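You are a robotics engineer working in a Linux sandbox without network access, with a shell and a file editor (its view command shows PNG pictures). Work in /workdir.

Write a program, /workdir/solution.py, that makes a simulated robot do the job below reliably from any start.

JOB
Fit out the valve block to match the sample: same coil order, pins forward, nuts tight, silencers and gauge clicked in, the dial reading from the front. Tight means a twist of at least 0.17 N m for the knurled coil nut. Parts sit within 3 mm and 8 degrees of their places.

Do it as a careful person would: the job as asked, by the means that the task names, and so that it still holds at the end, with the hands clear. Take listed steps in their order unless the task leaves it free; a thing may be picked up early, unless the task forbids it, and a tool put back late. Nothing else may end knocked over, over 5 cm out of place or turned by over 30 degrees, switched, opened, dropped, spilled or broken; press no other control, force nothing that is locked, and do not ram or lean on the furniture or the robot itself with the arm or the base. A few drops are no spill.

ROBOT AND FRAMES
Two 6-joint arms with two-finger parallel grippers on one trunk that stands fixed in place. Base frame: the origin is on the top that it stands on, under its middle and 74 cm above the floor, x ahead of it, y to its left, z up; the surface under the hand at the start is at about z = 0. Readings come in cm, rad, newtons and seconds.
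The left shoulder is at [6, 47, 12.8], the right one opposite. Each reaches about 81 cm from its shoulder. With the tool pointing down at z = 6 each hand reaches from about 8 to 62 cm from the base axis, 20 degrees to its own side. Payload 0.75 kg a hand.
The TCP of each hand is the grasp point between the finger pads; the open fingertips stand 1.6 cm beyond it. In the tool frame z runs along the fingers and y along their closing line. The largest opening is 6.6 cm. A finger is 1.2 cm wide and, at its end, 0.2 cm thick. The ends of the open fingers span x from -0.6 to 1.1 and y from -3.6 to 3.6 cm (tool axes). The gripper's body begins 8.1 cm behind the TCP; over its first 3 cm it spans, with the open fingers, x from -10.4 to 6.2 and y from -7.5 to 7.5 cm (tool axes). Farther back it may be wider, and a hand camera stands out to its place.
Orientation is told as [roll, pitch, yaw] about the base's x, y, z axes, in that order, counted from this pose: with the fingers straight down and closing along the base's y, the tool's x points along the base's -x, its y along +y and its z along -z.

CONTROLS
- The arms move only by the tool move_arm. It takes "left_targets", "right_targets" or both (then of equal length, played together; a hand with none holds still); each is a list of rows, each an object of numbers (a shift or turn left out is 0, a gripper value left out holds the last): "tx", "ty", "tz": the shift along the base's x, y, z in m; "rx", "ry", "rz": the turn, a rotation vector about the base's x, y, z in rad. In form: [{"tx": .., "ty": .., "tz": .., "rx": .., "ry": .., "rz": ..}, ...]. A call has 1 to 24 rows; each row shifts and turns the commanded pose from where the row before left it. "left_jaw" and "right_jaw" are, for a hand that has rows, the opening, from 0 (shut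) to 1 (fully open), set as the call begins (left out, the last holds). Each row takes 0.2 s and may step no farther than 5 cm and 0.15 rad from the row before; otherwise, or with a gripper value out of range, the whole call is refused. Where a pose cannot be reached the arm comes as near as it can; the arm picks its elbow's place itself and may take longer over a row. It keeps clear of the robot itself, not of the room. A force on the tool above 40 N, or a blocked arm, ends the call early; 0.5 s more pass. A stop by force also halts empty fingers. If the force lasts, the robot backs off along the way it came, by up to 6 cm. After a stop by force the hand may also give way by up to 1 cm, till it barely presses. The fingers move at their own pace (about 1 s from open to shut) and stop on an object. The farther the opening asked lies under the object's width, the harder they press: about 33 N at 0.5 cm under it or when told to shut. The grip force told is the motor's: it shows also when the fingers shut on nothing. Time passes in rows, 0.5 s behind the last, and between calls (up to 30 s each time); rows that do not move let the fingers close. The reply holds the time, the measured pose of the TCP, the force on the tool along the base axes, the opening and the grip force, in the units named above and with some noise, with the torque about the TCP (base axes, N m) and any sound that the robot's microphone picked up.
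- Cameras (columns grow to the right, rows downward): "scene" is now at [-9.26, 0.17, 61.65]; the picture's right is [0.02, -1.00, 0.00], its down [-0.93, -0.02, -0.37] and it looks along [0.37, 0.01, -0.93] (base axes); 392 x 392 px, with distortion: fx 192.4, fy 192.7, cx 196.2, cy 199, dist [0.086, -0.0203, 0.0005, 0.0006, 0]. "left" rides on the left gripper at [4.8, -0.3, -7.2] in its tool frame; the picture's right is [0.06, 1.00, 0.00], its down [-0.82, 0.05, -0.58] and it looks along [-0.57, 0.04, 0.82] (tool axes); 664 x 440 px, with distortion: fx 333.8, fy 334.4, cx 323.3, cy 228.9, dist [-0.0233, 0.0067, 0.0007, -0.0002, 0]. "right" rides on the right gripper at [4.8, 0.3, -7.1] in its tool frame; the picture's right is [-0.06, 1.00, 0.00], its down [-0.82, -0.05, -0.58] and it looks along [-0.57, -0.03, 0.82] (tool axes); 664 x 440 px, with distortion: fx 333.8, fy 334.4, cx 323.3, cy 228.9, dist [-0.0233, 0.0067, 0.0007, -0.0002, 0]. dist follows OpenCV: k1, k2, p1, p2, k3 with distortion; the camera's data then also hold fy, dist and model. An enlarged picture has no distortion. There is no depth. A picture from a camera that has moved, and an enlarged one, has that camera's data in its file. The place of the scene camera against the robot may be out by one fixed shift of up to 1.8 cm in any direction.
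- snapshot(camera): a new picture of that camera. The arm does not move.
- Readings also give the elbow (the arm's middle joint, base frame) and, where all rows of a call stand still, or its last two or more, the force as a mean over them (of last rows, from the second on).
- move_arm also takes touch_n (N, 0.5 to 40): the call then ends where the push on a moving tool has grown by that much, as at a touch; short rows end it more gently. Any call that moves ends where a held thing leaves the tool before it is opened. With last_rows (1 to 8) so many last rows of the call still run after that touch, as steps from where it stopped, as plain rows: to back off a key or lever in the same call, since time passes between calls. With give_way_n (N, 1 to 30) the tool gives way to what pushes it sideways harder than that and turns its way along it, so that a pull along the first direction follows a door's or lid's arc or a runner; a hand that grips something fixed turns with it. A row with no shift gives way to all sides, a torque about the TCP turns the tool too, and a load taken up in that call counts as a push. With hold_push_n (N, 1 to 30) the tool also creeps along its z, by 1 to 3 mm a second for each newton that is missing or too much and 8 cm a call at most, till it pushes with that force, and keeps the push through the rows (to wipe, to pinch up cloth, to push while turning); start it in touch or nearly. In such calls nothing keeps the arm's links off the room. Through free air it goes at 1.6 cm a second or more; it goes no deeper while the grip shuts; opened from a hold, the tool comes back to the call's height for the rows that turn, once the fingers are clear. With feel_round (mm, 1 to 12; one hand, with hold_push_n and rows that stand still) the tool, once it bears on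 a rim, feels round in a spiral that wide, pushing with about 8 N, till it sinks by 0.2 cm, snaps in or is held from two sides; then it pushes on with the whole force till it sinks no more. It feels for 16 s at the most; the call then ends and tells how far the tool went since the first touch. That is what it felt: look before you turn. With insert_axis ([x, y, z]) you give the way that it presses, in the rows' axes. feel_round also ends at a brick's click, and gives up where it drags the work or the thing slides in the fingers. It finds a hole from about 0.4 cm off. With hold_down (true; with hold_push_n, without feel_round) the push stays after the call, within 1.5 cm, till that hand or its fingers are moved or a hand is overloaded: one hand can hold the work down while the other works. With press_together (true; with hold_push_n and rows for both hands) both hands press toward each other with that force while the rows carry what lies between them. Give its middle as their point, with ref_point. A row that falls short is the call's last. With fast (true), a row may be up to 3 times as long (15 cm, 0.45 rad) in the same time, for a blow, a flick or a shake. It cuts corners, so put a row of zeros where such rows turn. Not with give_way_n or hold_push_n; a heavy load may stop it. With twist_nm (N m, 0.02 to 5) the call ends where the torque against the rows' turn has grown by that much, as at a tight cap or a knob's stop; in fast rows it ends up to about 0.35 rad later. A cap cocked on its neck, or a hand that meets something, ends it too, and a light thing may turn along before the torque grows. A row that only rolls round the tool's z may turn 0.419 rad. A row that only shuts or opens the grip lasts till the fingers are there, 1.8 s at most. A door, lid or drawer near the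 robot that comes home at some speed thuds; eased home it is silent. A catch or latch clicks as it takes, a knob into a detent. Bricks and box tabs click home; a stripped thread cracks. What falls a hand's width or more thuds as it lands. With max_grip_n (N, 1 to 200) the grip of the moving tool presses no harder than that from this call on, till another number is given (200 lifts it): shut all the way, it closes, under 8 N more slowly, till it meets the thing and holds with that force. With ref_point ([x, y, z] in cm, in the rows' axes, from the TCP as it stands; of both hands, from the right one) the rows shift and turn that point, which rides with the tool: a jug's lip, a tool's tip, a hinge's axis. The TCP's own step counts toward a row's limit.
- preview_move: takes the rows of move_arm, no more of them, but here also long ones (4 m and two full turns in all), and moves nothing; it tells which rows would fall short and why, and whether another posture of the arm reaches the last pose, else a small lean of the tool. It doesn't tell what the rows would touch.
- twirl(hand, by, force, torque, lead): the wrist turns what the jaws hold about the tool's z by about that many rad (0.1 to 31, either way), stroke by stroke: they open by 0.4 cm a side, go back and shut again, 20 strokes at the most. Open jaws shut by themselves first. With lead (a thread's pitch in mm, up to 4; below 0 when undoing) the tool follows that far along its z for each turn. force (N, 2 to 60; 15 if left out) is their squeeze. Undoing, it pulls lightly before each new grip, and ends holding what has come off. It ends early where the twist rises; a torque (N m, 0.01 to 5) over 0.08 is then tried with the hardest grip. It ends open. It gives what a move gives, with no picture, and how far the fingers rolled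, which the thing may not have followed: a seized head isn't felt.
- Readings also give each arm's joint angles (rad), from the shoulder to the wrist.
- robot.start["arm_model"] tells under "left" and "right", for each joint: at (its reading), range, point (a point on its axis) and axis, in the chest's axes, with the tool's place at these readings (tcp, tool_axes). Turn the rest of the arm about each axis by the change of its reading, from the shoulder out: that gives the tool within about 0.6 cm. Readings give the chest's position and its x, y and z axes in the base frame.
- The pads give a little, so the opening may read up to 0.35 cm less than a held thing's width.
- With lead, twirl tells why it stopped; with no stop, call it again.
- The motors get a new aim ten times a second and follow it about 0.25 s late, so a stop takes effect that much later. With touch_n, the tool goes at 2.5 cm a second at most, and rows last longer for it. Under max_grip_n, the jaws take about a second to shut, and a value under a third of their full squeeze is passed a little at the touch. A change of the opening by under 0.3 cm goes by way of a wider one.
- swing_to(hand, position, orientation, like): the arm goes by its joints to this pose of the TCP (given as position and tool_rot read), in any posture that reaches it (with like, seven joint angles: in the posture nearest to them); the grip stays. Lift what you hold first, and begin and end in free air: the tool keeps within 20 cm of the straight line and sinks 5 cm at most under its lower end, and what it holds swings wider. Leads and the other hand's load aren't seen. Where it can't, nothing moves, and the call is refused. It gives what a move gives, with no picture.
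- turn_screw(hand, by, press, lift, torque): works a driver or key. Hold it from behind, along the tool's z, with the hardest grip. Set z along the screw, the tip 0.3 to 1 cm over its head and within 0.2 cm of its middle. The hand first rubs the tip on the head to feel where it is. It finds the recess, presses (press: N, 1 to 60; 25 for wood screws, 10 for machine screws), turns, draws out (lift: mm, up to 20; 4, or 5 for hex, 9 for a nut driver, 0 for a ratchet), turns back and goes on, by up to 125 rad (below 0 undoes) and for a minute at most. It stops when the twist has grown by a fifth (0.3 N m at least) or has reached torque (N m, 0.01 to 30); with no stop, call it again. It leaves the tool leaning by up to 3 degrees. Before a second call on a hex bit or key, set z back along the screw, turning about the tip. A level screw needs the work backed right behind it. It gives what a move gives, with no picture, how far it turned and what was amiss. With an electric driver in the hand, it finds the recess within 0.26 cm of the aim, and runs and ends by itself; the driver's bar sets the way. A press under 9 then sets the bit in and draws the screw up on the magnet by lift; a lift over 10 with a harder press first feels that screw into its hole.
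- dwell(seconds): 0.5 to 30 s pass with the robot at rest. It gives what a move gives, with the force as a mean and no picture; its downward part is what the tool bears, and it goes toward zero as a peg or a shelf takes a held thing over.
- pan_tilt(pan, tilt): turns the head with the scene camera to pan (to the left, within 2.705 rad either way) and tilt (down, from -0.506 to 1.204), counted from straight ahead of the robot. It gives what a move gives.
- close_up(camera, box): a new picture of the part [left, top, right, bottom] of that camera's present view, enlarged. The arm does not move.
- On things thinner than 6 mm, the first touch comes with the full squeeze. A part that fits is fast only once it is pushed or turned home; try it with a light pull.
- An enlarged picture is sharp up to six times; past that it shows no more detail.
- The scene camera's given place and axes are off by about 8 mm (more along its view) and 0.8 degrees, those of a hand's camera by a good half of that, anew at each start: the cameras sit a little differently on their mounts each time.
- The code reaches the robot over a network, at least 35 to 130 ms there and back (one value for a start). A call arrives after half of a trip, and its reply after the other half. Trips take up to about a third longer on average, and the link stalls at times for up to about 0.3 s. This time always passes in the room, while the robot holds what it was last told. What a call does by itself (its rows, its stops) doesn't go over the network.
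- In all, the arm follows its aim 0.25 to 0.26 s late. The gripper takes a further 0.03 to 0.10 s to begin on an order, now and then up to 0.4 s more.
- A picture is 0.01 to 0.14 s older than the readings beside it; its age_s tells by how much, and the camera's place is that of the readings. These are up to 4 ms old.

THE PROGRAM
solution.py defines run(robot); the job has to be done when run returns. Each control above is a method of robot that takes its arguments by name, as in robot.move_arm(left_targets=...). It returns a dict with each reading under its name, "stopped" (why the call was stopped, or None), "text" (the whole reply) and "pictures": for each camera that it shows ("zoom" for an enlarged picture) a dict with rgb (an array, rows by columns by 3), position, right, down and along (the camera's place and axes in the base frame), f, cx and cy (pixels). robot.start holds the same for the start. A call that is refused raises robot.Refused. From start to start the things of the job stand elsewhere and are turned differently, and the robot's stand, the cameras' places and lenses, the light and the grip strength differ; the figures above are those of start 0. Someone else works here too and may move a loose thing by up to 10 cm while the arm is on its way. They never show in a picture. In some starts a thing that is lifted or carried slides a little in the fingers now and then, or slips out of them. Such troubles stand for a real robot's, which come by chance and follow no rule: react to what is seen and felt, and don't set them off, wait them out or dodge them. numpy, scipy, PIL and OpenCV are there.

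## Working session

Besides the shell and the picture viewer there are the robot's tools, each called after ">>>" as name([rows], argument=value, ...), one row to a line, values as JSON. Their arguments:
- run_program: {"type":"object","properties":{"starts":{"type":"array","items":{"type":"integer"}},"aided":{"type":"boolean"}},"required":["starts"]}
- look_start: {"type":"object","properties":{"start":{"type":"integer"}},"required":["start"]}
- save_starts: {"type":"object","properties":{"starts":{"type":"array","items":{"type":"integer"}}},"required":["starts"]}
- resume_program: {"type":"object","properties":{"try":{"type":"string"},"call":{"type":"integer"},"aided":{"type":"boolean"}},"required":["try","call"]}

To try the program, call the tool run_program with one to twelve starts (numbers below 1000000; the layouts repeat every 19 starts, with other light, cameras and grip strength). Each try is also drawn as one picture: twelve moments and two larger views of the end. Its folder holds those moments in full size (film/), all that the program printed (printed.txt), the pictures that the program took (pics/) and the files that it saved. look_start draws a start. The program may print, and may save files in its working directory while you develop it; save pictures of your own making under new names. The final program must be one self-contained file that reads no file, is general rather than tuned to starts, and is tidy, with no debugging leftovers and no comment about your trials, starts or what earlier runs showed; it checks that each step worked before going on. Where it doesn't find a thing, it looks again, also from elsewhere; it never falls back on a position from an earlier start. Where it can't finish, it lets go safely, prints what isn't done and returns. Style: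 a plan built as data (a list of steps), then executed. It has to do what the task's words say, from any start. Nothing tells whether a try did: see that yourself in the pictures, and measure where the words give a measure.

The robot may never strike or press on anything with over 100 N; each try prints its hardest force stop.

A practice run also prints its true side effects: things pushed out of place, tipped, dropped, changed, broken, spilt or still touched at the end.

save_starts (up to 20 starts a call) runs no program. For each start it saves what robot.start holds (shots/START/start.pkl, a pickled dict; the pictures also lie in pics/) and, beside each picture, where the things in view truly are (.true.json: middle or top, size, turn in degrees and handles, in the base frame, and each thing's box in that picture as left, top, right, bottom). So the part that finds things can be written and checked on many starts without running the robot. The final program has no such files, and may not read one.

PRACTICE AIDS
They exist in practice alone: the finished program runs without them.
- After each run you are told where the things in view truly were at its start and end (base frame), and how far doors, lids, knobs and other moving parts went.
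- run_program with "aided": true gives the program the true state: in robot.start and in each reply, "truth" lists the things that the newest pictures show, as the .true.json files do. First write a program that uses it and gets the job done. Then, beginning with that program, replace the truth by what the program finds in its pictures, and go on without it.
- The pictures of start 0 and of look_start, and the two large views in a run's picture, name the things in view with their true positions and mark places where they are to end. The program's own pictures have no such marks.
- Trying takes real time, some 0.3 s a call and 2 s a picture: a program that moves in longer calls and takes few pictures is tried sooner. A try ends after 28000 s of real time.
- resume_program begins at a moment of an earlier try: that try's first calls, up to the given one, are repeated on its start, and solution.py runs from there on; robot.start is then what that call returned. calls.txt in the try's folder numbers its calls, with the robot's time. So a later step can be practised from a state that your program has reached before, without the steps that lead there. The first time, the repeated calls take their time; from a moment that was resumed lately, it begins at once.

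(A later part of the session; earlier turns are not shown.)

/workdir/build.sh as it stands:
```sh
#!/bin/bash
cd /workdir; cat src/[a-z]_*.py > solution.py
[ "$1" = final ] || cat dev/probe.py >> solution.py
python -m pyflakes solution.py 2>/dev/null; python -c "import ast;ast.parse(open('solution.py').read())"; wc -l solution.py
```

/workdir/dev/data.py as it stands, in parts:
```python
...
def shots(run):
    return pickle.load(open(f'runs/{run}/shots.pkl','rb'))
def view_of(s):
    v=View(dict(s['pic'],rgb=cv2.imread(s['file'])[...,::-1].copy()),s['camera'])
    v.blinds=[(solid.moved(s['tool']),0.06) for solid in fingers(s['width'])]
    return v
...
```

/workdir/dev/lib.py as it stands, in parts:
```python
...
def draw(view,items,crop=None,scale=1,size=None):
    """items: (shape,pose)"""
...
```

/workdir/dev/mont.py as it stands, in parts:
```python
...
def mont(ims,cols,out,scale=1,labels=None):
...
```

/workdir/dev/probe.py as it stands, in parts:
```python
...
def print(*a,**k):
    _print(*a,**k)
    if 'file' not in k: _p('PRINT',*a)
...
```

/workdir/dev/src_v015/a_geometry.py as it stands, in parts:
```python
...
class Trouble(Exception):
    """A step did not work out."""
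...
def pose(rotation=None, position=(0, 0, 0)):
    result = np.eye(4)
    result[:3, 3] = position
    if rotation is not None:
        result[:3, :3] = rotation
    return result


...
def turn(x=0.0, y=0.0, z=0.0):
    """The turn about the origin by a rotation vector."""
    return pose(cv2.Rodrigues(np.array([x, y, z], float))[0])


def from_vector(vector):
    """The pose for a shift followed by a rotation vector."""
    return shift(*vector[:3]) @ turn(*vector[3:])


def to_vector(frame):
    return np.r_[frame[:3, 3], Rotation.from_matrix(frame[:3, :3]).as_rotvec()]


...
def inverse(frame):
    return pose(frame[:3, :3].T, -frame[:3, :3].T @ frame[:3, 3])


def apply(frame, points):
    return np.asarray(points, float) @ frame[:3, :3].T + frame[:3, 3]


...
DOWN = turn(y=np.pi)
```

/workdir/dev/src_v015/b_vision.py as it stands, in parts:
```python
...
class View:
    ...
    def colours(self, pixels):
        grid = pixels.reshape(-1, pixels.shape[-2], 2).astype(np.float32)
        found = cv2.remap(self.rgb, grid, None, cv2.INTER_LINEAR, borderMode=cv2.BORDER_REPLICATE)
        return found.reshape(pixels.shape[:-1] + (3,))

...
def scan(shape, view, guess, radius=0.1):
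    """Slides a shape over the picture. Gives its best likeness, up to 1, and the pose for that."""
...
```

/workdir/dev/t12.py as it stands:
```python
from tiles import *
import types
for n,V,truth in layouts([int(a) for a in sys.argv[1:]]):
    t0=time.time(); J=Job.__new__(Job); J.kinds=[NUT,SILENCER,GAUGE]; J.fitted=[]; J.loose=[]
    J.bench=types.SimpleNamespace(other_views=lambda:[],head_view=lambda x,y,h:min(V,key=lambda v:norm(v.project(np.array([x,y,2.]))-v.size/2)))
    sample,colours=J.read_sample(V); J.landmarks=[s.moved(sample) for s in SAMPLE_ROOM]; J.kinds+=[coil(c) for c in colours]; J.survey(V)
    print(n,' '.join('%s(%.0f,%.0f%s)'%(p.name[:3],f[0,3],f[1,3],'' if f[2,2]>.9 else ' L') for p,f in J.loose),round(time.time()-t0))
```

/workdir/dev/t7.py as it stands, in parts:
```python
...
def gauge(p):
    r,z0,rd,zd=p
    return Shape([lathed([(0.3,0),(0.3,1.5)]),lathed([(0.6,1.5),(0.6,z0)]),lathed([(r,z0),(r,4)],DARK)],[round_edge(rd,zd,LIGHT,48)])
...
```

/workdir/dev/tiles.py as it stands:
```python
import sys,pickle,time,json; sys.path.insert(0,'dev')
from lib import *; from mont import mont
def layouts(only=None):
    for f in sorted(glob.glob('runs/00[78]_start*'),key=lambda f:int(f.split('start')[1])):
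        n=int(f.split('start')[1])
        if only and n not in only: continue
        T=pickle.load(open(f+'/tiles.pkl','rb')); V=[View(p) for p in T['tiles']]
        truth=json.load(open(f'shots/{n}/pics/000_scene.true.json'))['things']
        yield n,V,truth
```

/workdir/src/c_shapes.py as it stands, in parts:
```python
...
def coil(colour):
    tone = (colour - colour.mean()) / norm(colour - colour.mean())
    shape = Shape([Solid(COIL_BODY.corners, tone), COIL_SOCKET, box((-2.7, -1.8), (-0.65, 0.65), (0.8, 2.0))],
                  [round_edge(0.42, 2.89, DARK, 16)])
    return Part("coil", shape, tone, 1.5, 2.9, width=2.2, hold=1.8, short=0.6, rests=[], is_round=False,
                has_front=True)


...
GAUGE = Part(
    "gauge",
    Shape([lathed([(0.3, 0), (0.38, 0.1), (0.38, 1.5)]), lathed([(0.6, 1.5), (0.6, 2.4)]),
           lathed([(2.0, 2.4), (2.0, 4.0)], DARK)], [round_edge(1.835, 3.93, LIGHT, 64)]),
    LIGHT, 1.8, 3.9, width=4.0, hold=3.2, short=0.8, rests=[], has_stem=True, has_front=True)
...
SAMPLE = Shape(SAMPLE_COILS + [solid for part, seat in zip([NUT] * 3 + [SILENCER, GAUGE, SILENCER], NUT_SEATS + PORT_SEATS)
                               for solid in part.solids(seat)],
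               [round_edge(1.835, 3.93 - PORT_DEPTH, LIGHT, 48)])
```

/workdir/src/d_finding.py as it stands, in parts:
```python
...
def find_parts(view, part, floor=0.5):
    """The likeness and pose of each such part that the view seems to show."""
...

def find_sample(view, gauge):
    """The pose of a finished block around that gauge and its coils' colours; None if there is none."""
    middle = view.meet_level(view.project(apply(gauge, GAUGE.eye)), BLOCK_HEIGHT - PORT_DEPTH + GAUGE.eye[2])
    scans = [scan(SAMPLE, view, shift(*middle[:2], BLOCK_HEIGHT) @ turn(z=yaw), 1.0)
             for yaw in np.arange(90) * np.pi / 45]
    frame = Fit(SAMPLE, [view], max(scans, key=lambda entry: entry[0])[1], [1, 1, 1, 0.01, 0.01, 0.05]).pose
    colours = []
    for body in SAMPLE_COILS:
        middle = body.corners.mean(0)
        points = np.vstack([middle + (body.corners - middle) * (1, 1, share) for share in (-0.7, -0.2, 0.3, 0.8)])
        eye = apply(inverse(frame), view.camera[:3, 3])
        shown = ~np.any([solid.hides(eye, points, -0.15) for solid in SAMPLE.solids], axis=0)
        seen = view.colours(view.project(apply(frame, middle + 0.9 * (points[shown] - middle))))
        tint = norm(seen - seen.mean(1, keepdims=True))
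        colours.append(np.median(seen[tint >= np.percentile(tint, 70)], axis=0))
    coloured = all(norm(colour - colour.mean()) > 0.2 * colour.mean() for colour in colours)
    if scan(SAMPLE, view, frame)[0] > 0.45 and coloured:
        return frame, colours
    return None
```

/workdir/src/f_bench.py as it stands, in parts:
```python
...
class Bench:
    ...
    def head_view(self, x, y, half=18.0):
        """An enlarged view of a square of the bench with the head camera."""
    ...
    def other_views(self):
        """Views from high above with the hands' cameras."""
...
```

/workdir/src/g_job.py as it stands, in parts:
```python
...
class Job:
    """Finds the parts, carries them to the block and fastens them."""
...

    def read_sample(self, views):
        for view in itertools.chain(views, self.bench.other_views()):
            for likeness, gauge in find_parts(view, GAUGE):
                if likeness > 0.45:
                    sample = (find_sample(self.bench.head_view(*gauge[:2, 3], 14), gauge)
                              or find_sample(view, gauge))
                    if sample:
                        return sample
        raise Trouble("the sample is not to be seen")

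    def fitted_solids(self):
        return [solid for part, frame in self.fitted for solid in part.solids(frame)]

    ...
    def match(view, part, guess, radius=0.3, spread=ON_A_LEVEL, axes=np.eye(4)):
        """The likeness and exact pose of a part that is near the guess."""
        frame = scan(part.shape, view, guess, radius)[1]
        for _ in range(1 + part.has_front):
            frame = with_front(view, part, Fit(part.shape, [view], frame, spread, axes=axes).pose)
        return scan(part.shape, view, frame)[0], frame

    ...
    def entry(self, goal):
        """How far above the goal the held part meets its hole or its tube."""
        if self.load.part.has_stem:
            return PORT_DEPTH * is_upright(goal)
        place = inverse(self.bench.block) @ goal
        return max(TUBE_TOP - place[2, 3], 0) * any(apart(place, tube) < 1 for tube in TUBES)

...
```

```bash
cd /workdir && cat > dev/r12.py <<'E'
import sys; sys.path.insert(0,'dev')
from data import *
s=[s for s in shots('015_start16') if s['n']==122][0]; v=view_of(s); T=s['tool']; part=coil(np.array([172,88,58.]))
new=inverse(DOWN)@from_vector(np.r_[.97,-.01,-2.31,np.radians([58.05,-.26,-169.24])])
old=pose((turn(*-np.radians([.46,-8.69,.12]))@new)[:3,:3],new[:3,3]+(.31,.01,.32)); sp=np.array([0.5, 0.1, 0.5, 0.01, 0.004, 0.01])
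a=Job.match(v,part,T@old,.8,sp,T); b=Job.match(v,part,T@new,.8,sp*(1,1,1,1,40,1),T); print(a[0],b[0],to_vector(a[1]),to_vector(b[1]))
mont([draw(v,[(part.shape,f)],(apply(f,(-.5,0,1.8)),2.8),size=400) for f in (a[1],b[1])],2,'v/a.png')
E
python dev/r12.py; cat > dev/t13.py <<'E'
from tiles import *
import re
src=open('src/d_finding.py').read(); f=src[src.index('def find_sample'):]
f=f[:f.index('    if scan(SAMPLE')]+'    return scan(SAMPLE, view, frame)[0],coloured,frame\n'; exec(f)
for n,V,truth in layouts([int(a) for a in sys.argv[1:]]):
    F=sorted([(l,fr,i) for i,v in enumerate(V) for l,fr in find_parts(v,GAUGE) if l>0.4],key=lambda e:-e[0])
    print(n,[(round(l,2),fr[:2,3].round().tolist(),round(r[0],2),r[1]) for l,fr,i in F for r in [find_sample(V[i],fr)]])
E
(python dev/t13.py 0 1 2 3 4 5 6 7 8 9 > /tmp/a.txt & python dev/t13.py 10 11 12 13 14 15 16 17 18 > /tmp/b.txt; wait; cat /tmp/a.txt /tmp/b.txt | sed 's/np.float[0-9]*//g')
```

```text
0.5810792975955539 0.6362024195053998 [17.669 -0.218  4.565 -0.     0.002 -3.141] [18.081 -0.264  4.707  0.238 -0.025 -3.129]
0 [((0.81), [23.0, -31.0], (0.38), False), ((0.8), [42.0, 26.0], (0.74), True)]
1 [((0.76), [41.0, 29.0], (0.67), True), ((0.68), [12.0, -30.0], (0.33), False)]
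2 [((0.82), [46.0, 27.0], (0.66), True), ((0.81), [18.0, -34.0], (0.36), False)]
3 [((0.75), [35.0, 36.0], (0.66), True), ((0.59), [7.0, -22.0], (0.27), False)]
4 [((0.67), [37.0, -26.0], (0.33), False), ((0.67), [51.0, 29.0], (0.66), True)]
5 [((0.85), [22.0, -32.0], (0.33), False), ((0.74), [49.0, 32.0], (0.7), True)]
6 [((0.78), [38.0, 27.0], (0.65), True), ((0.68), [14.0, -28.0], (0.44), False)]
7 [((0.83), [32.0, 27.0], (0.72), True), ((0.8), [25.0, -26.0], (0.35), False)]
8 [((0.75), [23.0, -29.0], (0.29), False), ((0.69), [38.0, 30.0], (0.7), True)]
9 [((0.78), [38.0, 35.0], (0.71), True), ((0.69), [6.0, -22.0], (0.31), True)]
10 [((0.9), [37.0, 32.0], (0.73), True), ((0.87), [14.0, -28.0], (0.42), False)]
12 [((0.8), [33.0, 28.0], (0.73), True), ((0.7), [16.0, -27.0], (0.47), False)]
13 [((0.75), [36.0, 20.0], (0.67), True), ((0.7), [11.0, -27.0], (0.3), False)]
16 [((0.85), [-4.0, -23.0], (0.73), True), ((0.76), [10.0, 26.0], (0.34), False)]
17 [((0.69), [45.0, 25.0], (0.69), True), ((0.53), [34.0, -23.0], (0.3), False)]
```

View /workdir/v/a.png

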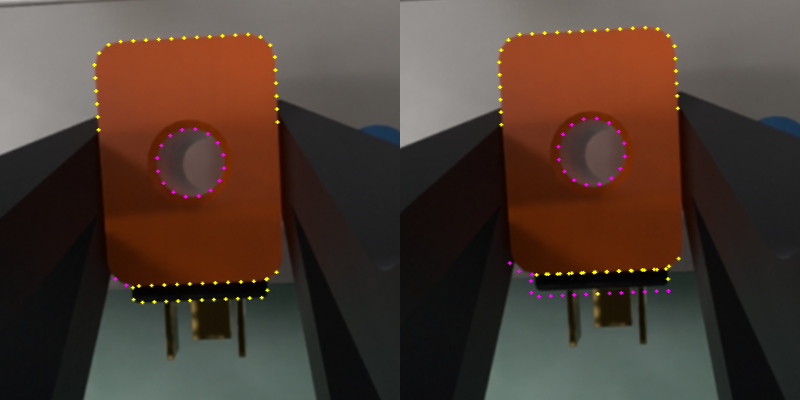

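```bash
cd /workdir && python - <<'E'
def sub(path,old,new,count=1):
    s=open(path).read(); assert old in s,(path,old); open(path,'w').write(s.replace(old,new,count))
def between(path,a,b,new):
    s=open(path).read(); i=s.index(a); j=s.index(b,i); open(path,'w').write(s[:i]+new+s[j:])
d='src/d_finding.py'
sub(d,'''"""The pose of a finished block around that gauge and its coils' colours; None if there is none."""''','''"""The likeness and pose of a finished block around that gauge, and its coils' colours."""''')
sub(d,'''    if scan(SAMPLE, view, frame)[0] > 0.45 and coloured:
        return frame, colours
    return None
''','''    return scan(SAMPLE, view, frame)[0] * coloured, frame, colours
''')
between('src/g_job.py','    def read_sample(','    def fitted_solids','''    def read_sample(self, views):
        """The sample's pose and the colours of its coils."""
        for batch in itertools.chain([views], ([view] for view in self.bench.other_views())):
            samples = [find_sample(seen, gauge) for view in batch for likeness, gauge in find_parts(view, GAUGE)
                       if likeness > 0.42 for seen in (view, self.bench.head_view(*gauge[:2, 3], 14))]
            best = max(samples, key=lambda entry: entry[0], default=[0])
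            if best[0] > 0.54:
                return best[1:]
        raise Trouble("the sample is not to be seen")

''')
E
python dev/t12.py 12; ./build.sh
```

```text
12 coi(6,30) coi(9,20) nut(1,23) nut(2,18) coi(7,25) nut(-0,30) sil(14,-10 L) gau(16,-27) sil(16,-20) 14
1509 solution.py
```

>>> run_program(starts=[12,16,7,1,2,3,5,6,8,9,10,11], aided=true)

```text
start 12: the program ran to its end; ended at 1277 s after 650 calls; force stops 1, the hardest at 40 N; side effects: none; picture: runs/016_start12/film.png
truly, at the start (base frame, cm): green valve coil middle [6.6, 25.2, 2.3], turned -66.0 degrees; orange valve coil middle [8.0, 20.3, 2.3], turned -80.0 degrees; blue valve coil middle [5.2, 30.2, 2.3], turned -70.0 degrees; knurled coil nut middle [-0.2, 30.4, 1.5], turned 90.0 degrees; knurled coil nut middle [0.8, 23.6, 1.5], turned -74.0 degrees; knurled coil nut middle [2.2, 18.6, 1.5], turned -74.0 degrees; silencer middle [12.5, -10.4, 0.8], turned 126.0 degrees; silencer middle [15.9, -19.5, 3.2], turned -88.0 degrees; pressure gauge middle [16.1, -25.5, 2.7], turned -88.0 degrees; green parts bin middle [45.5, -28.0, 3.8], turned -88.0 degrees; kit board middle [3.7, 24.4, 0.4], turned -74.0 degrees; kit board middle [15.5, -21.0, 1.1], turned -88.0 degrees
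truly, at the end (base frame, cm): green valve coil middle [17.9, 7.2, 6.7], turned -91.0 degrees; orange valve coil middle [17.9, 2.0, 6.7], turned -90.0 degrees; blue valve coil middle [17.9, -3.2, 6.7], turned -90.0 degrees; knurled coil nut middle [18.5, 7.2, 8.9], turned 165.0 degrees; knurled coil nut middle [18.5, 2.0, 8.9], turned 2.0 degrees; knurled coil nut middle [18.5, -3.2, 8.9], turned 56.0 degrees; silencer middle [11.9, -4.2, 3.4], turned 33.0 degrees; silencer middle [11.9, 8.2, 3.4], turned -27.0 degrees; pressure gauge middle [11.9, 2.0, 2.9], turned -90.0 degrees; green parts bin middle [45.5, -28.0, 3.8], turned -88.0 degrees; kit board middle [16.0, -19.4, 1.1], turned -93.0 degrees; kit board middle [4.1, 24.0, 0.4], turned -75.0 degrees
middle coil on: the coil is not as it should be
left silencer in: the right arm was stopped: stopped in row 5 (right hand): the force on the tool passed its limit at 40 N (the readings are from after the stop); the commanded pose is now the measured one
Done.
calls 650 real 1935 cpu 185

start 16: the program ran to its end; ended at 1073 s after 554 calls; force stops 0; side effects: none; picture: runs/016_start16/film.png
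truly, at the start (base frame, cm): green valve coil middle [9.9, -24.1, 2.3], turned 108.0 degrees; orange valve coil middle [7.4, -19.5, 2.3], turned 48.0 degrees; blue valve coil middle [10.8, -29.2, 2.3], turned 104.0 degrees; knurled coil nut middle [16.7, -28.3, 1.5], turned 100.0 degrees; knurled coil nut middle [16.6, -21.8, 1.5], turned 81.0 degrees; knurled coil nut middle [15.0, -18.0, 1.5], turned 100.0 degrees; silencer middle [29.0, 15.9, 3.2], turned 104.0 degrees; silencer middle [27.9, 20.3, 3.2], turned 104.0 degrees; pressure gauge middle [10.4, 25.8, 2.0], turned 177.0 degrees; kit board middle [28.0, 21.9, 1.1], turned 104.0 degrees; kit board middle [12.9, -23.6, 0.4], turned 100.0 degrees
truly, at the end (base frame, cm): green valve coil middle [12.1, -2.2, 6.7], turned 90.0 degrees; orange valve coil middle [12.1, 3.0, 6.7], turned 90.0 degrees; blue valve coil middle [12.1, 8.2, 6.7], turned 90.0 degrees; knurled coil nut middle [11.5, -2.2, 8.9], turned 95.0 degrees; knurled coil nut middle [11.5, 3.0, 8.9], turned -64.0 degrees; knurled coil nut middle [11.5, 8.2, 8.9], turned -41.0 degrees; silencer middle [18.1, 9.2, 3.4], turned 124.0 degrees; silencer middle [18.1, -3.2, 3.4], turned 121.0 degrees; pressure gauge middle [18.1, 3.0, 2.9], turned 90.0 degrees; kit board middle [28.1, 21.8, 1.1], turned 105.0 degrees; kit board middle [12.9, -23.6, 0.4], turned 100.0 degrees
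Done.
calls 554 real 1623 cpu 94

start 7: the program ran to its end; ended at 2381 s after 1176 calls; force stops 0; side effects: none; picture: runs/016_start7/film.png
truly, at the start (base frame, cm): green valve coil middle [6.8, 27.1, 2.3], turned -50.0 degrees; orange valve coil middle [9.5, 22.8, 2.3], turned -64.0 degrees; blue valve coil middle [4.0, 31.6, 2.3], turned -54.0 degrees; knurled coil nut middle [-2.6, 29.8, 1.5], turned -84.0 degrees; knurled coil nut middle [1.7, 24.1, 1.5], turned -58.0 degrees; knurled coil nut middle [5.2, 18.1, 1.5], turned -103.0 degrees; silencer middle [12.7, -8.6, 2.7], turned 94.0 degrees; silencer middle [27.7, -18.7, 3.2], turned -98.0 degrees; pressure gauge middle [26.9, -24.7, 2.7], turned -98.0 degrees; green parts bin middle [45.5, -28.0, 3.8], turned -88.0 degrees; kit board middle [27.0, -20.2, 1.1], turned -98.0 degrees; kit board middle [4.2, 25.6, 0.4], turned -58.0 degrees
truly, at the end (base frame, cm): green valve coil middle [17.9, 7.2, 6.7], turned -90.0 degrees; orange valve coil middle [17.9, 2.0, 6.7], turned -90.0 degrees; blue valve coil middle [17.9, -3.2, 6.7], turned -90.0 degrees; knurled coil nut middle [18.5, 7.2, 8.9], turned -69.0 degrees; knurled coil nut middle [18.5, 2.0, 8.9], turned 11.0 degrees; knurled coil nut middle [18.5, -3.2, 8.9], turned -80.0 degrees; silencer middle [12.7, -8.6, 2.7], turned 94.0 degrees; silencer middle [11.9, 8.2, 3.4], turned -9.0 degrees; pressure gauge middle [11.9, 2.0, 2.9], turned -90.0 degrees; green parts bin middle [45.5, -28.0, 3.8], turned -88.0 degrees; kit board middle [27.1, -20.1, 1.1], turned -98.0 degrees; kit board middle [4.2, 25.6, 0.4], turned -58.0 degrees
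right coil on: the coil is not as it should be
right silencer in: no silencer is to be found
right silencer in: no silencer is to be found
right silencer in: no silencer is to be found
right silencer in: no silencer is to be found
right silencer in: no silencer is to be found
Not done: right silencer in
calls 1176 real 3233 cpu 429

start 1: the program ran to its end; ended at 986 s after 556 calls; force stops 0; side effects: none; picture: runs/016_start1/film.png
truly, at the start (base frame, cm): green valve coil middle [24.7, 27.8, 2.3], turned -61.0 degrees; orange valve coil middle [27.2, 24.0, 2.3], turned -77.0 degrees; blue valve coil middle [23.9, 33.8, 2.3], turned -67.0 degrees; knurled coil nut middle [18.2, 31.9, 1.5], turned -71.0 degrees; knurled coil nut middle [19.8, 27.0, 1.5], turned -71.0 degrees; knurled coil nut middle [21.5, 22.0, 1.5], turned -71.0 degrees; silencer middle [19.9, -15.2, 3.2], turned -119.0 degrees; silencer middle [17.7, -19.1, 3.2], turned -119.0 degrees; pressure gauge middle [13.5, -29.7, 2.0], turned -157.0 degrees; kit board middle [16.5, -20.2, 1.1], turned -119.0 degrees; kit board middle [22.7, 27.9, 0.4], turned -71.0 degrees; green parts bin middle [55.5, -28.0, 3.8], turned -88.0 degrees
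truly, at the end (base frame, cm): green valve coil middle [27.9, 7.2, 6.7], turned -91.0 degrees; orange valve coil middle [27.9, 2.0, 6.7], turned -87.0 degrees; blue valve coil middle [27.9, -3.2, 6.7], turned -90.0 degrees; knurled coil nut middle [28.5, -3.2, 8.9], turned -95.0 degrees; knurled coil nut middle [28.5, 2.0, 8.9], turned -95.0 degrees; knurled coil nut middle [28.5, 7.2, 8.9], turned -95.0 degrees; silencer middle [21.9, 8.2, 3.4], turned -144.0 degrees; silencer middle [21.9, -4.2, 3.4], turned -148.0 degrees; pressure gauge middle [21.9, 2.0, 2.9], turned -90.0 degrees; kit board middle [22.7, 27.9, 0.4], turned -71.0 degrees; green parts bin middle [55.5, -28.0, 3.8], turned -88.0 degrees; kit board middle [16.5, -20.2, 1.1], turned -119.0 degrees
Done.
calls 556 real 1541 cpu 98

start 2: the program ran to its end; ended at 1061 s after 596 calls; force stops 0; side effects: none; picture: runs/016_start2/film.png
truly, at the start (base frame, cm): green valve coil middle [24.2, 25.3, 2.3], turned -70.0 degrees; orange valve coil middle [25.2, 20.4, 2.3], turned -84.0 degrees; blue valve coil middle [23.1, 30.5, 2.3], turned -74.0 degrees; knurled coil nut middle [17.2, 29.3, 1.5], turned -78.0 degrees; knurled coil nut middle [18.3, 24.2, 1.5], turned -78.0 degrees; knurled coil nut middle [19.4, 19.1, 1.5], turned -78.0 degrees; silencer middle [17.8, -5.3, 3.2], turned -61.0 degrees; silencer middle [20.0, -9.3, 3.2], turned -61.0 degrees; pressure gauge middle [20.4, -32.5, 2.0], turned -180.0 degrees; kit board middle [21.2, 24.8, 0.4], turned -78.0 degrees; kit board middle [20.3, -10.8, 1.1], turned -61.0 degrees
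truly, at the end (base frame, cm): green valve coil middle [32.9, 7.2, 6.7], turned -90.0 degrees; orange valve coil middle [32.9, 2.0, 6.7], turned -90.0 degrees; blue valve coil middle [32.9, -3.2, 6.7], turned -90.0 degrees; knurled coil nut middle [33.5, -3.2, 8.9], turned -138.0 degrees; knurled coil nut middle [33.5, 7.2, 8.9], turned -27.0 degrees; knurled coil nut middle [33.5, 2.0, 8.9], turned -84.0 degrees; silencer middle [26.9, -4.2, 3.4], turned -102.0 degrees; silencer middle [26.9, 8.2, 3.4], turned -56.0 degrees; pressure gauge middle [26.9, 2.0, 2.9], turned -90.0 degrees; kit board middle [21.2, 24.8, 0.4], turned -78.0 degrees; green parts bin middle [60.5, -28.0, 3.8], turned -88.0 degrees
Done.
calls 596 real 1634 cpu 102

start 3: the program ran to its end; ended at 2182 s after 1234 calls; force stops 0; side effects: none; picture: runs/016_start3/film.png
truly, at the start (base frame, cm): green valve coil middle [8.1, 26.7, 2.3], turned -111.0 degrees; orange valve coil middle [5.7, 22.3, 2.3], turned -125.0 degrees; blue valve coil middle [10.7, 31.3, 2.3], turned -115.0 degrees; knurled coil nut middle [5.5, 34.3, 1.5], turned -119.0 degrees; knurled coil nut middle [3.2, 28.1, 1.5], turned 149.0 degrees; knurled coil nut middle [0.4, 25.2, 1.5], turned -119.0 degrees; silencer middle [4.4, -13.5, 3.2], turned -89.0 degrees; silencer middle [4.5, -18.0, 3.2], turned -89.0 degrees; pressure gauge middle [4.5, -24.0, 2.7], turned -89.0 degrees; kit board middle [5.6, 28.3, 0.4], turned -119.0 degrees; green parts bin middle [45.5, -23.0, 3.8], turned -88.0 degrees
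truly, at the end (base frame, cm): green valve coil middle [17.9, 12.2, 6.7], turned -90.0 degrees; orange valve coil middle [17.9, 7.0, 6.7], turned -90.0 degrees; blue valve coil middle [17.9, 1.8, 6.7], turned -90.0 degrees; knurled coil nut middle [18.5, 12.2, 8.9], turned -26.0 degrees; knurled coil nut middle [18.5, 1.8, 9.6], turned -106.0 degrees; knurled coil nut middle [18.5, 7.0, 8.9], turned -43.0 degrees; silencer middle [11.9, 13.2, 3.4], turned -75.0 degrees; silencer middle [11.9, 0.8, 3.4], turned -150.0 degrees; pressure gauge middle [11.9, 7.0, 2.9], turned -90.0 degrees; green parts bin middle [45.5, -23.0, 3.8], turned -88.0 degrees; kit board middle [5.6, 28.3, 0.4], turned -119.0 degrees
middle nut on: the nut is not as it should be
right nut on: the left arm was stopped: stopped in row 5 (left hand): the held thing left the tool; the commanded pose is now the measured one
right nut on: no nut is to be found
right nut on: no nut is to be found
right nut on: no nut is to be found
right nut on: no nut is to be found
Not done: right nut on, right nut tight
calls 1234 real 3162 cpu 431

start 5: the program ran to its end; ended at 1107 s after 601 calls; force stops 0; side effects: none; picture: runs/016_start5/film.png
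truly, at the start (base frame, cm): green valve coil middle [22.5, 28.5, 2.3], turned -67.0 degrees; orange valve coil middle [23.8, 23.6, 2.3], turned -81.0 degrees; blue valve coil middle [20.5, 34.7, 2.3], turned -36.0 degrees; knurled coil nut middle [15.3, 32.1, 1.5], turned -75.0 degrees; knurled coil nut middle [16.7, 27.1, 1.5], turned -75.0 degrees; knurled coil nut middle [18.0, 22.0, 1.5], turned -75.0 degrees; silencer middle [40.4, -12.6, 3.2], turned -86.0 degrees; silencer middle [40.7, -17.1, 3.2], turned -86.0 degrees; pressure gauge middle [22.3, -33.5, 2.0], turned 33.0 degrees; kit board middle [19.6, 27.8, 0.4], turned -75.0 degrees; kit board middle [40.3, -18.6, 1.1], turned -86.0 degrees
truly, at the end (base frame, cm): green valve coil middle [32.9, 7.2, 6.7], turned -90.0 degrees; orange valve coil middle [32.9, 2.0, 6.7], turned -91.0 degrees; blue valve coil middle [32.9, -3.2, 6.7], turned -90.0 degrees; knurled coil nut middle [33.5, 7.2, 8.9], turned -44.0 degrees; knurled coil nut middle [33.5, 2.0, 8.9], turned -81.0 degrees; knurled coil nut middle [33.5, -3.2, 8.9], turned 90.0 degrees; silencer middle [26.9, 8.2, 3.4], turned -89.0 degrees; silencer middle [26.9, -4.2, 3.4], turned -86.0 degrees; pressure gauge middle [26.9, 2.0, 2.9], turned -90.0 degrees; kit board middle [19.6, 27.8, 0.4], turned -75.0 degrees; kit board middle [40.4, -18.5, 1.1], turned -86.0 degrees; green parts bin middle [60.5, -28.0, 3.8], turned -88.0 degrees
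middle coil on: the coil is not as it should be
Done.
calls 601 real 1671 cpu 118

start 6: the program ran to its end; ended at 1061 s after 567 calls; force stops 0; side effects: none; picture: runs/016_start6/film.png
truly, at the start (base frame, cm): green valve coil middle [18.0, 26.8, 2.3], turned -83.0 degrees; orange valve coil middle [20.1, 19.8, 2.3], turned -20.0 degrees; blue valve coil middle [18.1, 32.1, 2.3], turned -87.0 degrees; knurled coil nut middle [12.9, 33.0, 1.5], turned 33.0 degrees; knurled coil nut middle [12.0, 27.0, 1.5], turned -91.0 degrees; knurled coil nut middle [12.0, 21.8, 1.5], turned -91.0 degrees; silencer middle [12.0, -16.6, 3.2], turned -87.0 degrees; silencer middle [12.2, -21.1, 3.2], turned -87.0 degrees; pressure gauge middle [12.5, -27.1, 2.7], turned -87.0 degrees; kit board middle [15.0, 26.9, 0.4], turned -91.0 degrees; green parts bin middle [50.5, -28.0, 3.8], turned -88.0 degrees; kit board middle [11.8, -22.6, 1.1], turned -87.0 degrees
truly, at the end (base frame, cm): green valve coil middle [22.9, 7.2, 6.7], turned -91.0 degrees; orange valve coil middle [22.9, 2.0, 6.7], turned -90.0 degrees; blue valve coil middle [22.9, -3.2, 6.7], turned -89.0 degrees; knurled coil nut middle [23.5, 7.2, 8.9], turned 83.0 degrees; knurled coil nut middle [23.5, 2.0, 8.9], turned -36.0 degrees; knurled coil nut middle [23.5, -3.2, 8.9], turned -51.0 degrees; silencer middle [16.9, 8.2, 3.4], turned -112.0 degrees; silencer middle [16.9, -4.2, 3.4], turned -113.0 degrees; pressure gauge middle [16.9, 2.0, 2.9], turned -90.0 degrees; kit board middle [15.0, 26.9, 0.4], turned -91.0 degrees; green parts bin middle [50.5, -28.0, 3.8], turned -88.0 degrees; kit board middle [11.6, -22.6, 1.1], turned -87.0 degrees
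Done.
calls 567 real 1625 cpu 103

start 8: the program ran to its end; ended at 984 s after 538 calls; force stops 0; side effects: none; picture: runs/016_start8/film.png
truly, at the start (base frame, cm): green valve coil middle [10.3, 23.1, 2.3], turned -64.0 degrees; orange valve coil middle [11.8, 18.3, 2.3], turned -78.0 degrees; blue valve coil middle [7.2, 28.4, 2.3], turned -146.0 degrees; knurled coil nut middle [2.6, 25.0, 1.5], turned -179.0 degrees; knurled coil nut middle [4.5, 21.3, 1.5], turned -72.0 degrees; knurled coil nut middle [6.1, 16.4, 1.5], turned -72.0 degrees; silencer middle [12.1, -12.5, 3.2], turned -86.0 degrees; silencer middle [12.5, -17.0, 3.2], turned -86.0 degrees; pressure gauge middle [22.5, -27.9, 2.0], turned 152.0 degrees; green parts bin middle [50.5, -28.0, 3.8], turned -88.0 degrees
truly, at the end (base frame, cm): green valve coil middle [22.9, 7.2, 6.7], turned -90.0 degrees; orange valve coil middle [22.9, 2.0, 6.7], turned -90.0 degrees; blue valve coil middle [22.9, -3.2, 6.7], turned -90.0 degrees; knurled coil nut middle [23.5, -3.2, 8.9], turned -141.0 degrees; knurled coil nut middle [23.5, 7.2, 8.9], turned 1.0 degrees; knurled coil nut middle [23.5, 2.0, 8.9], turned -19.0 degrees; silencer middle [16.9, 8.2, 3.4], turned -132.0 degrees; silencer middle [16.9, -4.2, 3.4], turned -111.0 degrees; pressure gauge middle [16.9, 2.0, 2.9], turned -90.0 degrees; green parts bin middle [50.5, -28.0, 3.8], turned -88.0 degrees; kit board middle [12.1, -18.5, 1.1], turned -86.0 degrees; kit board middle [7.4, 22.2, 0.4], turned -72.0 degrees
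Done.
calls 538 real 1520 cpu 103

start 9: the program ran to its end; ended at 1144 s after 631 calls; force stops 0; side effects: none; picture: runs/016_start9/film.png
truly, at the start (base frame, cm): green valve coil middle [25.4, 32.8, 2.3], turned -99.0 degrees; orange valve coil middle [25.6, 25.7, 2.3], turned -10.0 degrees; blue valve coil middle [28.2, 39.1, 2.3], turned 5.0 degrees; knurled coil nut middle [21.3, 39.7, 1.5], turned -107.0 degrees; knurled coil nut middle [19.7, 34.7, 1.5], turned -107.0 degrees; knurled coil nut middle [18.2, 29.7, 1.5], turned -107.0 degrees; silencer middle [9.0, -11.5, 3.2], turned -105.0 degrees; silencer middle [7.8, -15.9, 3.2], turned -105.0 degrees; pressure gauge middle [6.2, -21.7, 2.7], turned -105.0 degrees; kit board middle [22.6, 33.8, 0.4], turned -107.0 degrees; green parts bin middle [50.5, -23.0, 3.8], turned -88.0 degrees
truly, at the end (base frame, cm): green valve coil middle [22.9, 12.2, 6.7], turned -90.0 degrees; orange valve coil middle [22.9, 7.0, 6.7], turned -90.0 degrees; blue valve coil middle [22.9, 1.8, 6.7], turned -91.0 degrees; knurled coil nut middle [23.5, 1.8, 8.9], turned -162.0 degrees; knurled coil nut middle [23.5, 7.0, 8.9], turned -137.0 degrees; knurled coil nut middle [23.5, 12.2, 8.9], turned -131.0 degrees; silencer middle [16.9, 13.2, 3.4], turned -107.0 degrees; silencer middle [16.9, 0.8, 3.4], turned -152.0 degrees; pressure gauge middle [16.9, 7.0, 2.9], turned -90.0 degrees; kit board middle [6.8, -17.1, 1.1], turned -105.0 degrees; kit board middle [22.6, 33.8, 0.4], turned -107.0 degrees
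left coil on: the coil is not as it should be
left silencer in: the silencer is not as it should be
While getting the hands clear: a pose is out of reach
Done.
calls 631 real 1787 cpu 152

start 10: the program ran to its end; ended at 1531 s after 2832 calls; force stops 0; side effects: none; picture: runs/016_start10/film.png
truly, at the start (base frame, cm): green valve coil middle [9.4, 29.3, 2.3], turned -7.0 degrees; orange valve coil middle [11.7, 24.7, 2.3], turned -80.0 degrees; blue valve coil middle [8.9, 34.6, 2.3], turned -70.0 degrees; knurled coil nut middle [1.2, 33.3, 1.5], turned 51.0 degrees; knurled coil nut middle [4.5, 28.0, 1.5], turned -74.0 degrees; knurled coil nut middle [5.9, 23.0, 1.5], turned -74.0 degrees; silencer middle [24.4, -14.3, 3.2], turned -125.0 degrees; silencer middle [21.8, -18.0, 3.2], turned -125.0 degrees; pressure gauge middle [14.5, -27.2, 2.0], turned -148.0 degrees; kit board middle [7.4, 28.8, 0.4], turned -74.0 degrees; kit board middle [20.5, -18.9, 1.1], turned -125.0 degrees; green parts bin middle [50.5, -23.0, 3.8], turned -88.0 degrees
truly, at the end (base frame, cm): green valve coil middle [23.0, 12.2, 6.7], turned -90.0 degrees; orange valve coil middle [22.9, 7.0, 6.7], turned -90.0 degrees; blue valve coil middle [8.9, 34.6, 2.3], turned -70.0 degrees; knurled coil nut middle [23.5, 12.2, 8.9], turned 132.0 degrees; knurled coil nut middle [23.5, 7.0, 8.9], turned 5.0 degrees; knurled coil nut middle [5.9, 23.0, 1.5], turned -74.0 degrees; silencer middle [16.9, 0.8, 3.4], turned -105.0 degrees; silencer middle [16.9, 13.2, 3.4], turned -116.0 degrees; pressure gauge middle [16.9, 7.0, 2.9], turned -90.0 degrees; green parts bin middle [50.5, -23.0, 3.8], turned -88.0 degrees; kit board middle [20.7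, -18.6, 1.1], turned -125.0 degrees; kit board middle [7.4, 28.8, 0.4], turned -74.0 degrees
right coil on: neither hand can take the coil to its place
right coil on: neither hand can take the coil to its place
right coil on: neither hand can take the coil to its place
right coil on: neither hand can take the coil to its place
right coil on: neither hand can take the coil to its place
Not done: right coil on, right nut on, right nut tight
calls 2832 real 3795 cpu 691

start 11: the program ran to its end; ended at 1103 s after 608 calls; force stops 0; side effects: none; picture: runs/016_start11/film.png
truly, at the start (base frame, cm): green valve coil middle [20.5, 23.7, 2.3], turned -99.0 degrees; orange valve coil middle [19.1, 18.9, 2.3], turned -113.0 degrees; blue valve coil middle [22.0, 28.7, 2.3], turned -103.0 degrees; knurled coil nut middle [16.3, 30.5, 1.5], turned -107.0 degrees; knurled coil nut middle [14.8, 25.5, 1.5], turned -107.0 degrees; knurled coil nut middle [13.3, 20.6, 1.5], turned -107.0 degrees; silencer middle [35.2, -8.1, 2.5], turned 26.0 degrees; silencer middle [11.8, -21.8, 3.2], turned -110.0 degrees; pressure gauge middle [9.7, -27.4, 2.7], turned -110.0 degrees; kit board middle [17.7, 24.7, 0.4], turned -107.0 degrees; kit board middle [10.8, -23.0, 1.1], turned -110.0 degrees
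truly, at the end (base frame, cm): green valve coil middle [27.9, 2.2, 6.7], turned -89.0 degrees; orange valve coil middle [27.9, -3.0, 6.7], turned -90.0 degrees; blue valve coil middle [27.9, -8.1, 6.7], turned -90.0 degrees; knurled coil nut middle [28.5, -8.2, 8.9], turned 90.0 degrees; knurled coil nut middle [28.5, 2.2, 8.9], turned -55.0 degrees; knurled coil nut middle [28.5, -3.0, 8.9], turned -108.0 degrees; silencer middle [21.9, 3.2, 3.4], turned -45.0 degrees; silencer middle [21.9, -9.2, 3.4], turned -150.0 degrees; pressure gauge middle [21.9, -3.0, 2.9], turned -90.0 degrees; kit board middle [17.7, 24.7, 0.4], turned -107.0 degrees; green parts bin middle [55.5, -33.0, 3.8], turned -88.0 degrees; kit board middle [10.8, -23.0, 1.1], turned -110.0 degrees
Done.
calls 608 real 1700 cpu 106
```

```bash
cd /workdir && ls && ls runs | tail -20 && wc -l src/*.py && cat build.sh && cat dev/probe.py
```

```text
build.sh
dev
pics
runs
shots
solution.py
src
start0
v
011_start0
012_start0
013_start0
014_start0
015_start0
015_start12
015_start16
015_start4
016_start1
016_start10
016_start11
016_start12
016_start16
016_start2
016_start3
016_start5
016_start6
016_start7
016_start8
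016_start9
   84 src/a_geometry.py
  237 src/b_vision.py
  108 src/c_shapes.py
  104 src/d_finding.py
  262 src/e_arm.py
  142 src/f_bench.py
  472 src/g_job.py
 1409 total
#!/bin/bash
cd /workdir; cat src/[a-z]_*.py > solution.py
[ "$1" = final ] || cat dev/probe.py >> solution.py
python -m pyflakes solution.py 2>/dev/null; python -c "import ast;ast.parse(open('solution.py').read())"; wc -l solution.py


# development wrapper: logs calls, prints traces; appended after the sources
import pickle,traceback,sys,time
np.set_printoptions(precision=2,suppress=True,linewidth=200)
def _strip(r):
    r=dict(r)
    if not r.get('pictures'): r.pop('truth',None)
    if 'pictures' in r: r['pictures']={c:{k:v for k,v in p.items() if k!='rgb'} for c,p in r['pictures'].items()}
    return r
_SKIP=('stops so far','left_','right_','chest','clock','head pan','truth','left joints','right joints')
_out=open('trace.txt','w') if '_QUIET' not in globals() else sys.stdout
def _p(*a): print(len(_L.log),*a,file=_out,flush=True)
class _Logged:
    def __init__(s,robot): s._r=robot; s.start=robot.start; s.Refused=robot.Refused; s.log=[]
    def __getattr__(s,name):
        f=getattr(s._r,name)
        def call(**k):
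            try: r=f(**k)
            except s.Refused as e: _p('   REFUSED',name,e); raise
            s.log.append((name,k,_strip(r)))
            if name not in('close_up','snapshot','preview_move'):
                x=[l[:170] for l in r['text'].split('\n') if not l.startswith(_SKIP) and l.strip()]
                if x: _p('   TEXT',name,x)
            return r
        return call
_D=np.array([1,1,1,57.3,57.3,57.3])
def _short(x):
    if isinstance(x,np.ndarray) and x.shape==(4,4): return ' '.join(str(to_vector(x if x[2,2]>-0.5 else x@DOWN)*_D).split())
    if isinstance(x,Part): return x.name
    if isinstance(x,Arm): return x.side
    if isinstance(x,Step): return x.name
    if isinstance(x,(tuple,list)): return '('+', '.join(map(_short,x))+')'
    if isinstance(x,float): return '%.2f'%x
    if isinstance(x,(View,Job,Bench)): return ''
    if isinstance(x,np.ndarray): return ' '.join(str(x).split())
    return str(x)
def _wrap(cls,name,before=False):
    f=cls.__dict__[name]; static=isinstance(f,staticmethod); f=getattr(cls,name)
    def g(*a,**k):
        if before: _p(name,_short(a[1:]),'cpu %.0f'%time.process_time())
        try: r=f(*a,**k)
        except Trouble as t: _p(' ',name,'TROUBLE',t); raise
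        if not before: _p(' ',name,_short(a[1:3]),'->',_short(r))
        return r
    setattr(cls,name,staticmethod(g) if static else g)
for _n in ('inspect','next_move','sight','free_roll'): _wrap(Job,_n)
_wrap(Job,'perform',True); _wrap(Job,'recover',True)
_match=Job.match; _M=[]
def _m(*a,**k):
    r=_match(*a,**k); _M.append(r); return r
Job.match=staticmethod(_m)
_sl=Job.sight_load
def _sight_load(s,arm,view):
    old=s.load.held; _M.clear()
    try: _sl(s,arm,view)
    finally: _p('    load like %.2f swung %.2f'%(_M[0][0],max(m[0] for m in _M[1:])),'held',_short(DOWN@s.load.held),'change',_short(gap(old,s.load.held)*_D))
Job.sight_load=_sight_load
_aim=Job.aim
def _a(s,goal):
    r=_aim(s,goal); _p('    aim',_short(gap(goal,r)*_D)); return r
Job.aim=_a
_cf=Job.confirm
def _c(s,arm,step,h):
    _M.clear()
    try: _cf(s,arm,step,h)
    finally:
        if _M: _p('    confirm %.2f'%_M[0][0],_short(gap(s.bench.block@step.seat,_M[0][1])*_D))
Job.confirm=_c
_gl=Arm.glide
def _g(s,target,pace=1.0,free=True,**k):
    _gl(s,target,pace,free,**k)
    if not free: _p('      push to z %.2f off'%target[2,3],_short(gap(target,s.tool)[:3]),'F',_short(s.force),'w',s.width)
Arm.glide=_g
_rl=Arm.roll
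def _r(s,angle,*a,**k):
    try: _rl(s,angle,*a,**k)
    finally:
        if s.width<2.5: _p('      roll %.2f tw'%s.read[5],s.twist,'at',_short(s.tool[:3,3]))
Arm.roll=_r
_print=print
def print(*a,**k):
    _print(*a,**k)
    if 'file' not in k: _p('PRINT',*a)
_survey=Job.survey
def _sv(s,v):
    _survey(s,v); _p('  survey',' '.join('%s(%.0f,%.0f%s)'%(p.name[:3],f[0,3],f[1,3],'' if f[2,2]>.9 else ' L') for p,f in s.loose))
Job.survey=_sv
_prep=Job.prepare; _state={}
def _pr(s):
    r=_prep(s); _state.update(block=s.bench.block,errors=[a.errors for a in s.bench.arms],k=len(_L.log),head_shift=s.bench.head_shift,tones=[c.tone for c in r]); _p('block',_short(s.bench.block),len(s.bench.sightings)); return r
Job.prepare=_pr
_run=run
def run(robot):
    global _L
    _L=_Logged(robot); t0=time.time()
    try: _run(_L)
    except Exception: traceback.print_exc(file=sys.stdout)
    print('calls',len(_L.log),'real %.0f cpu %.0f'%(time.time()-t0,time.process_time()))
    pickle.dump(dict(start=_strip(robot.start),log=_L.log,state=_state),open('log.pkl','wb'))
```

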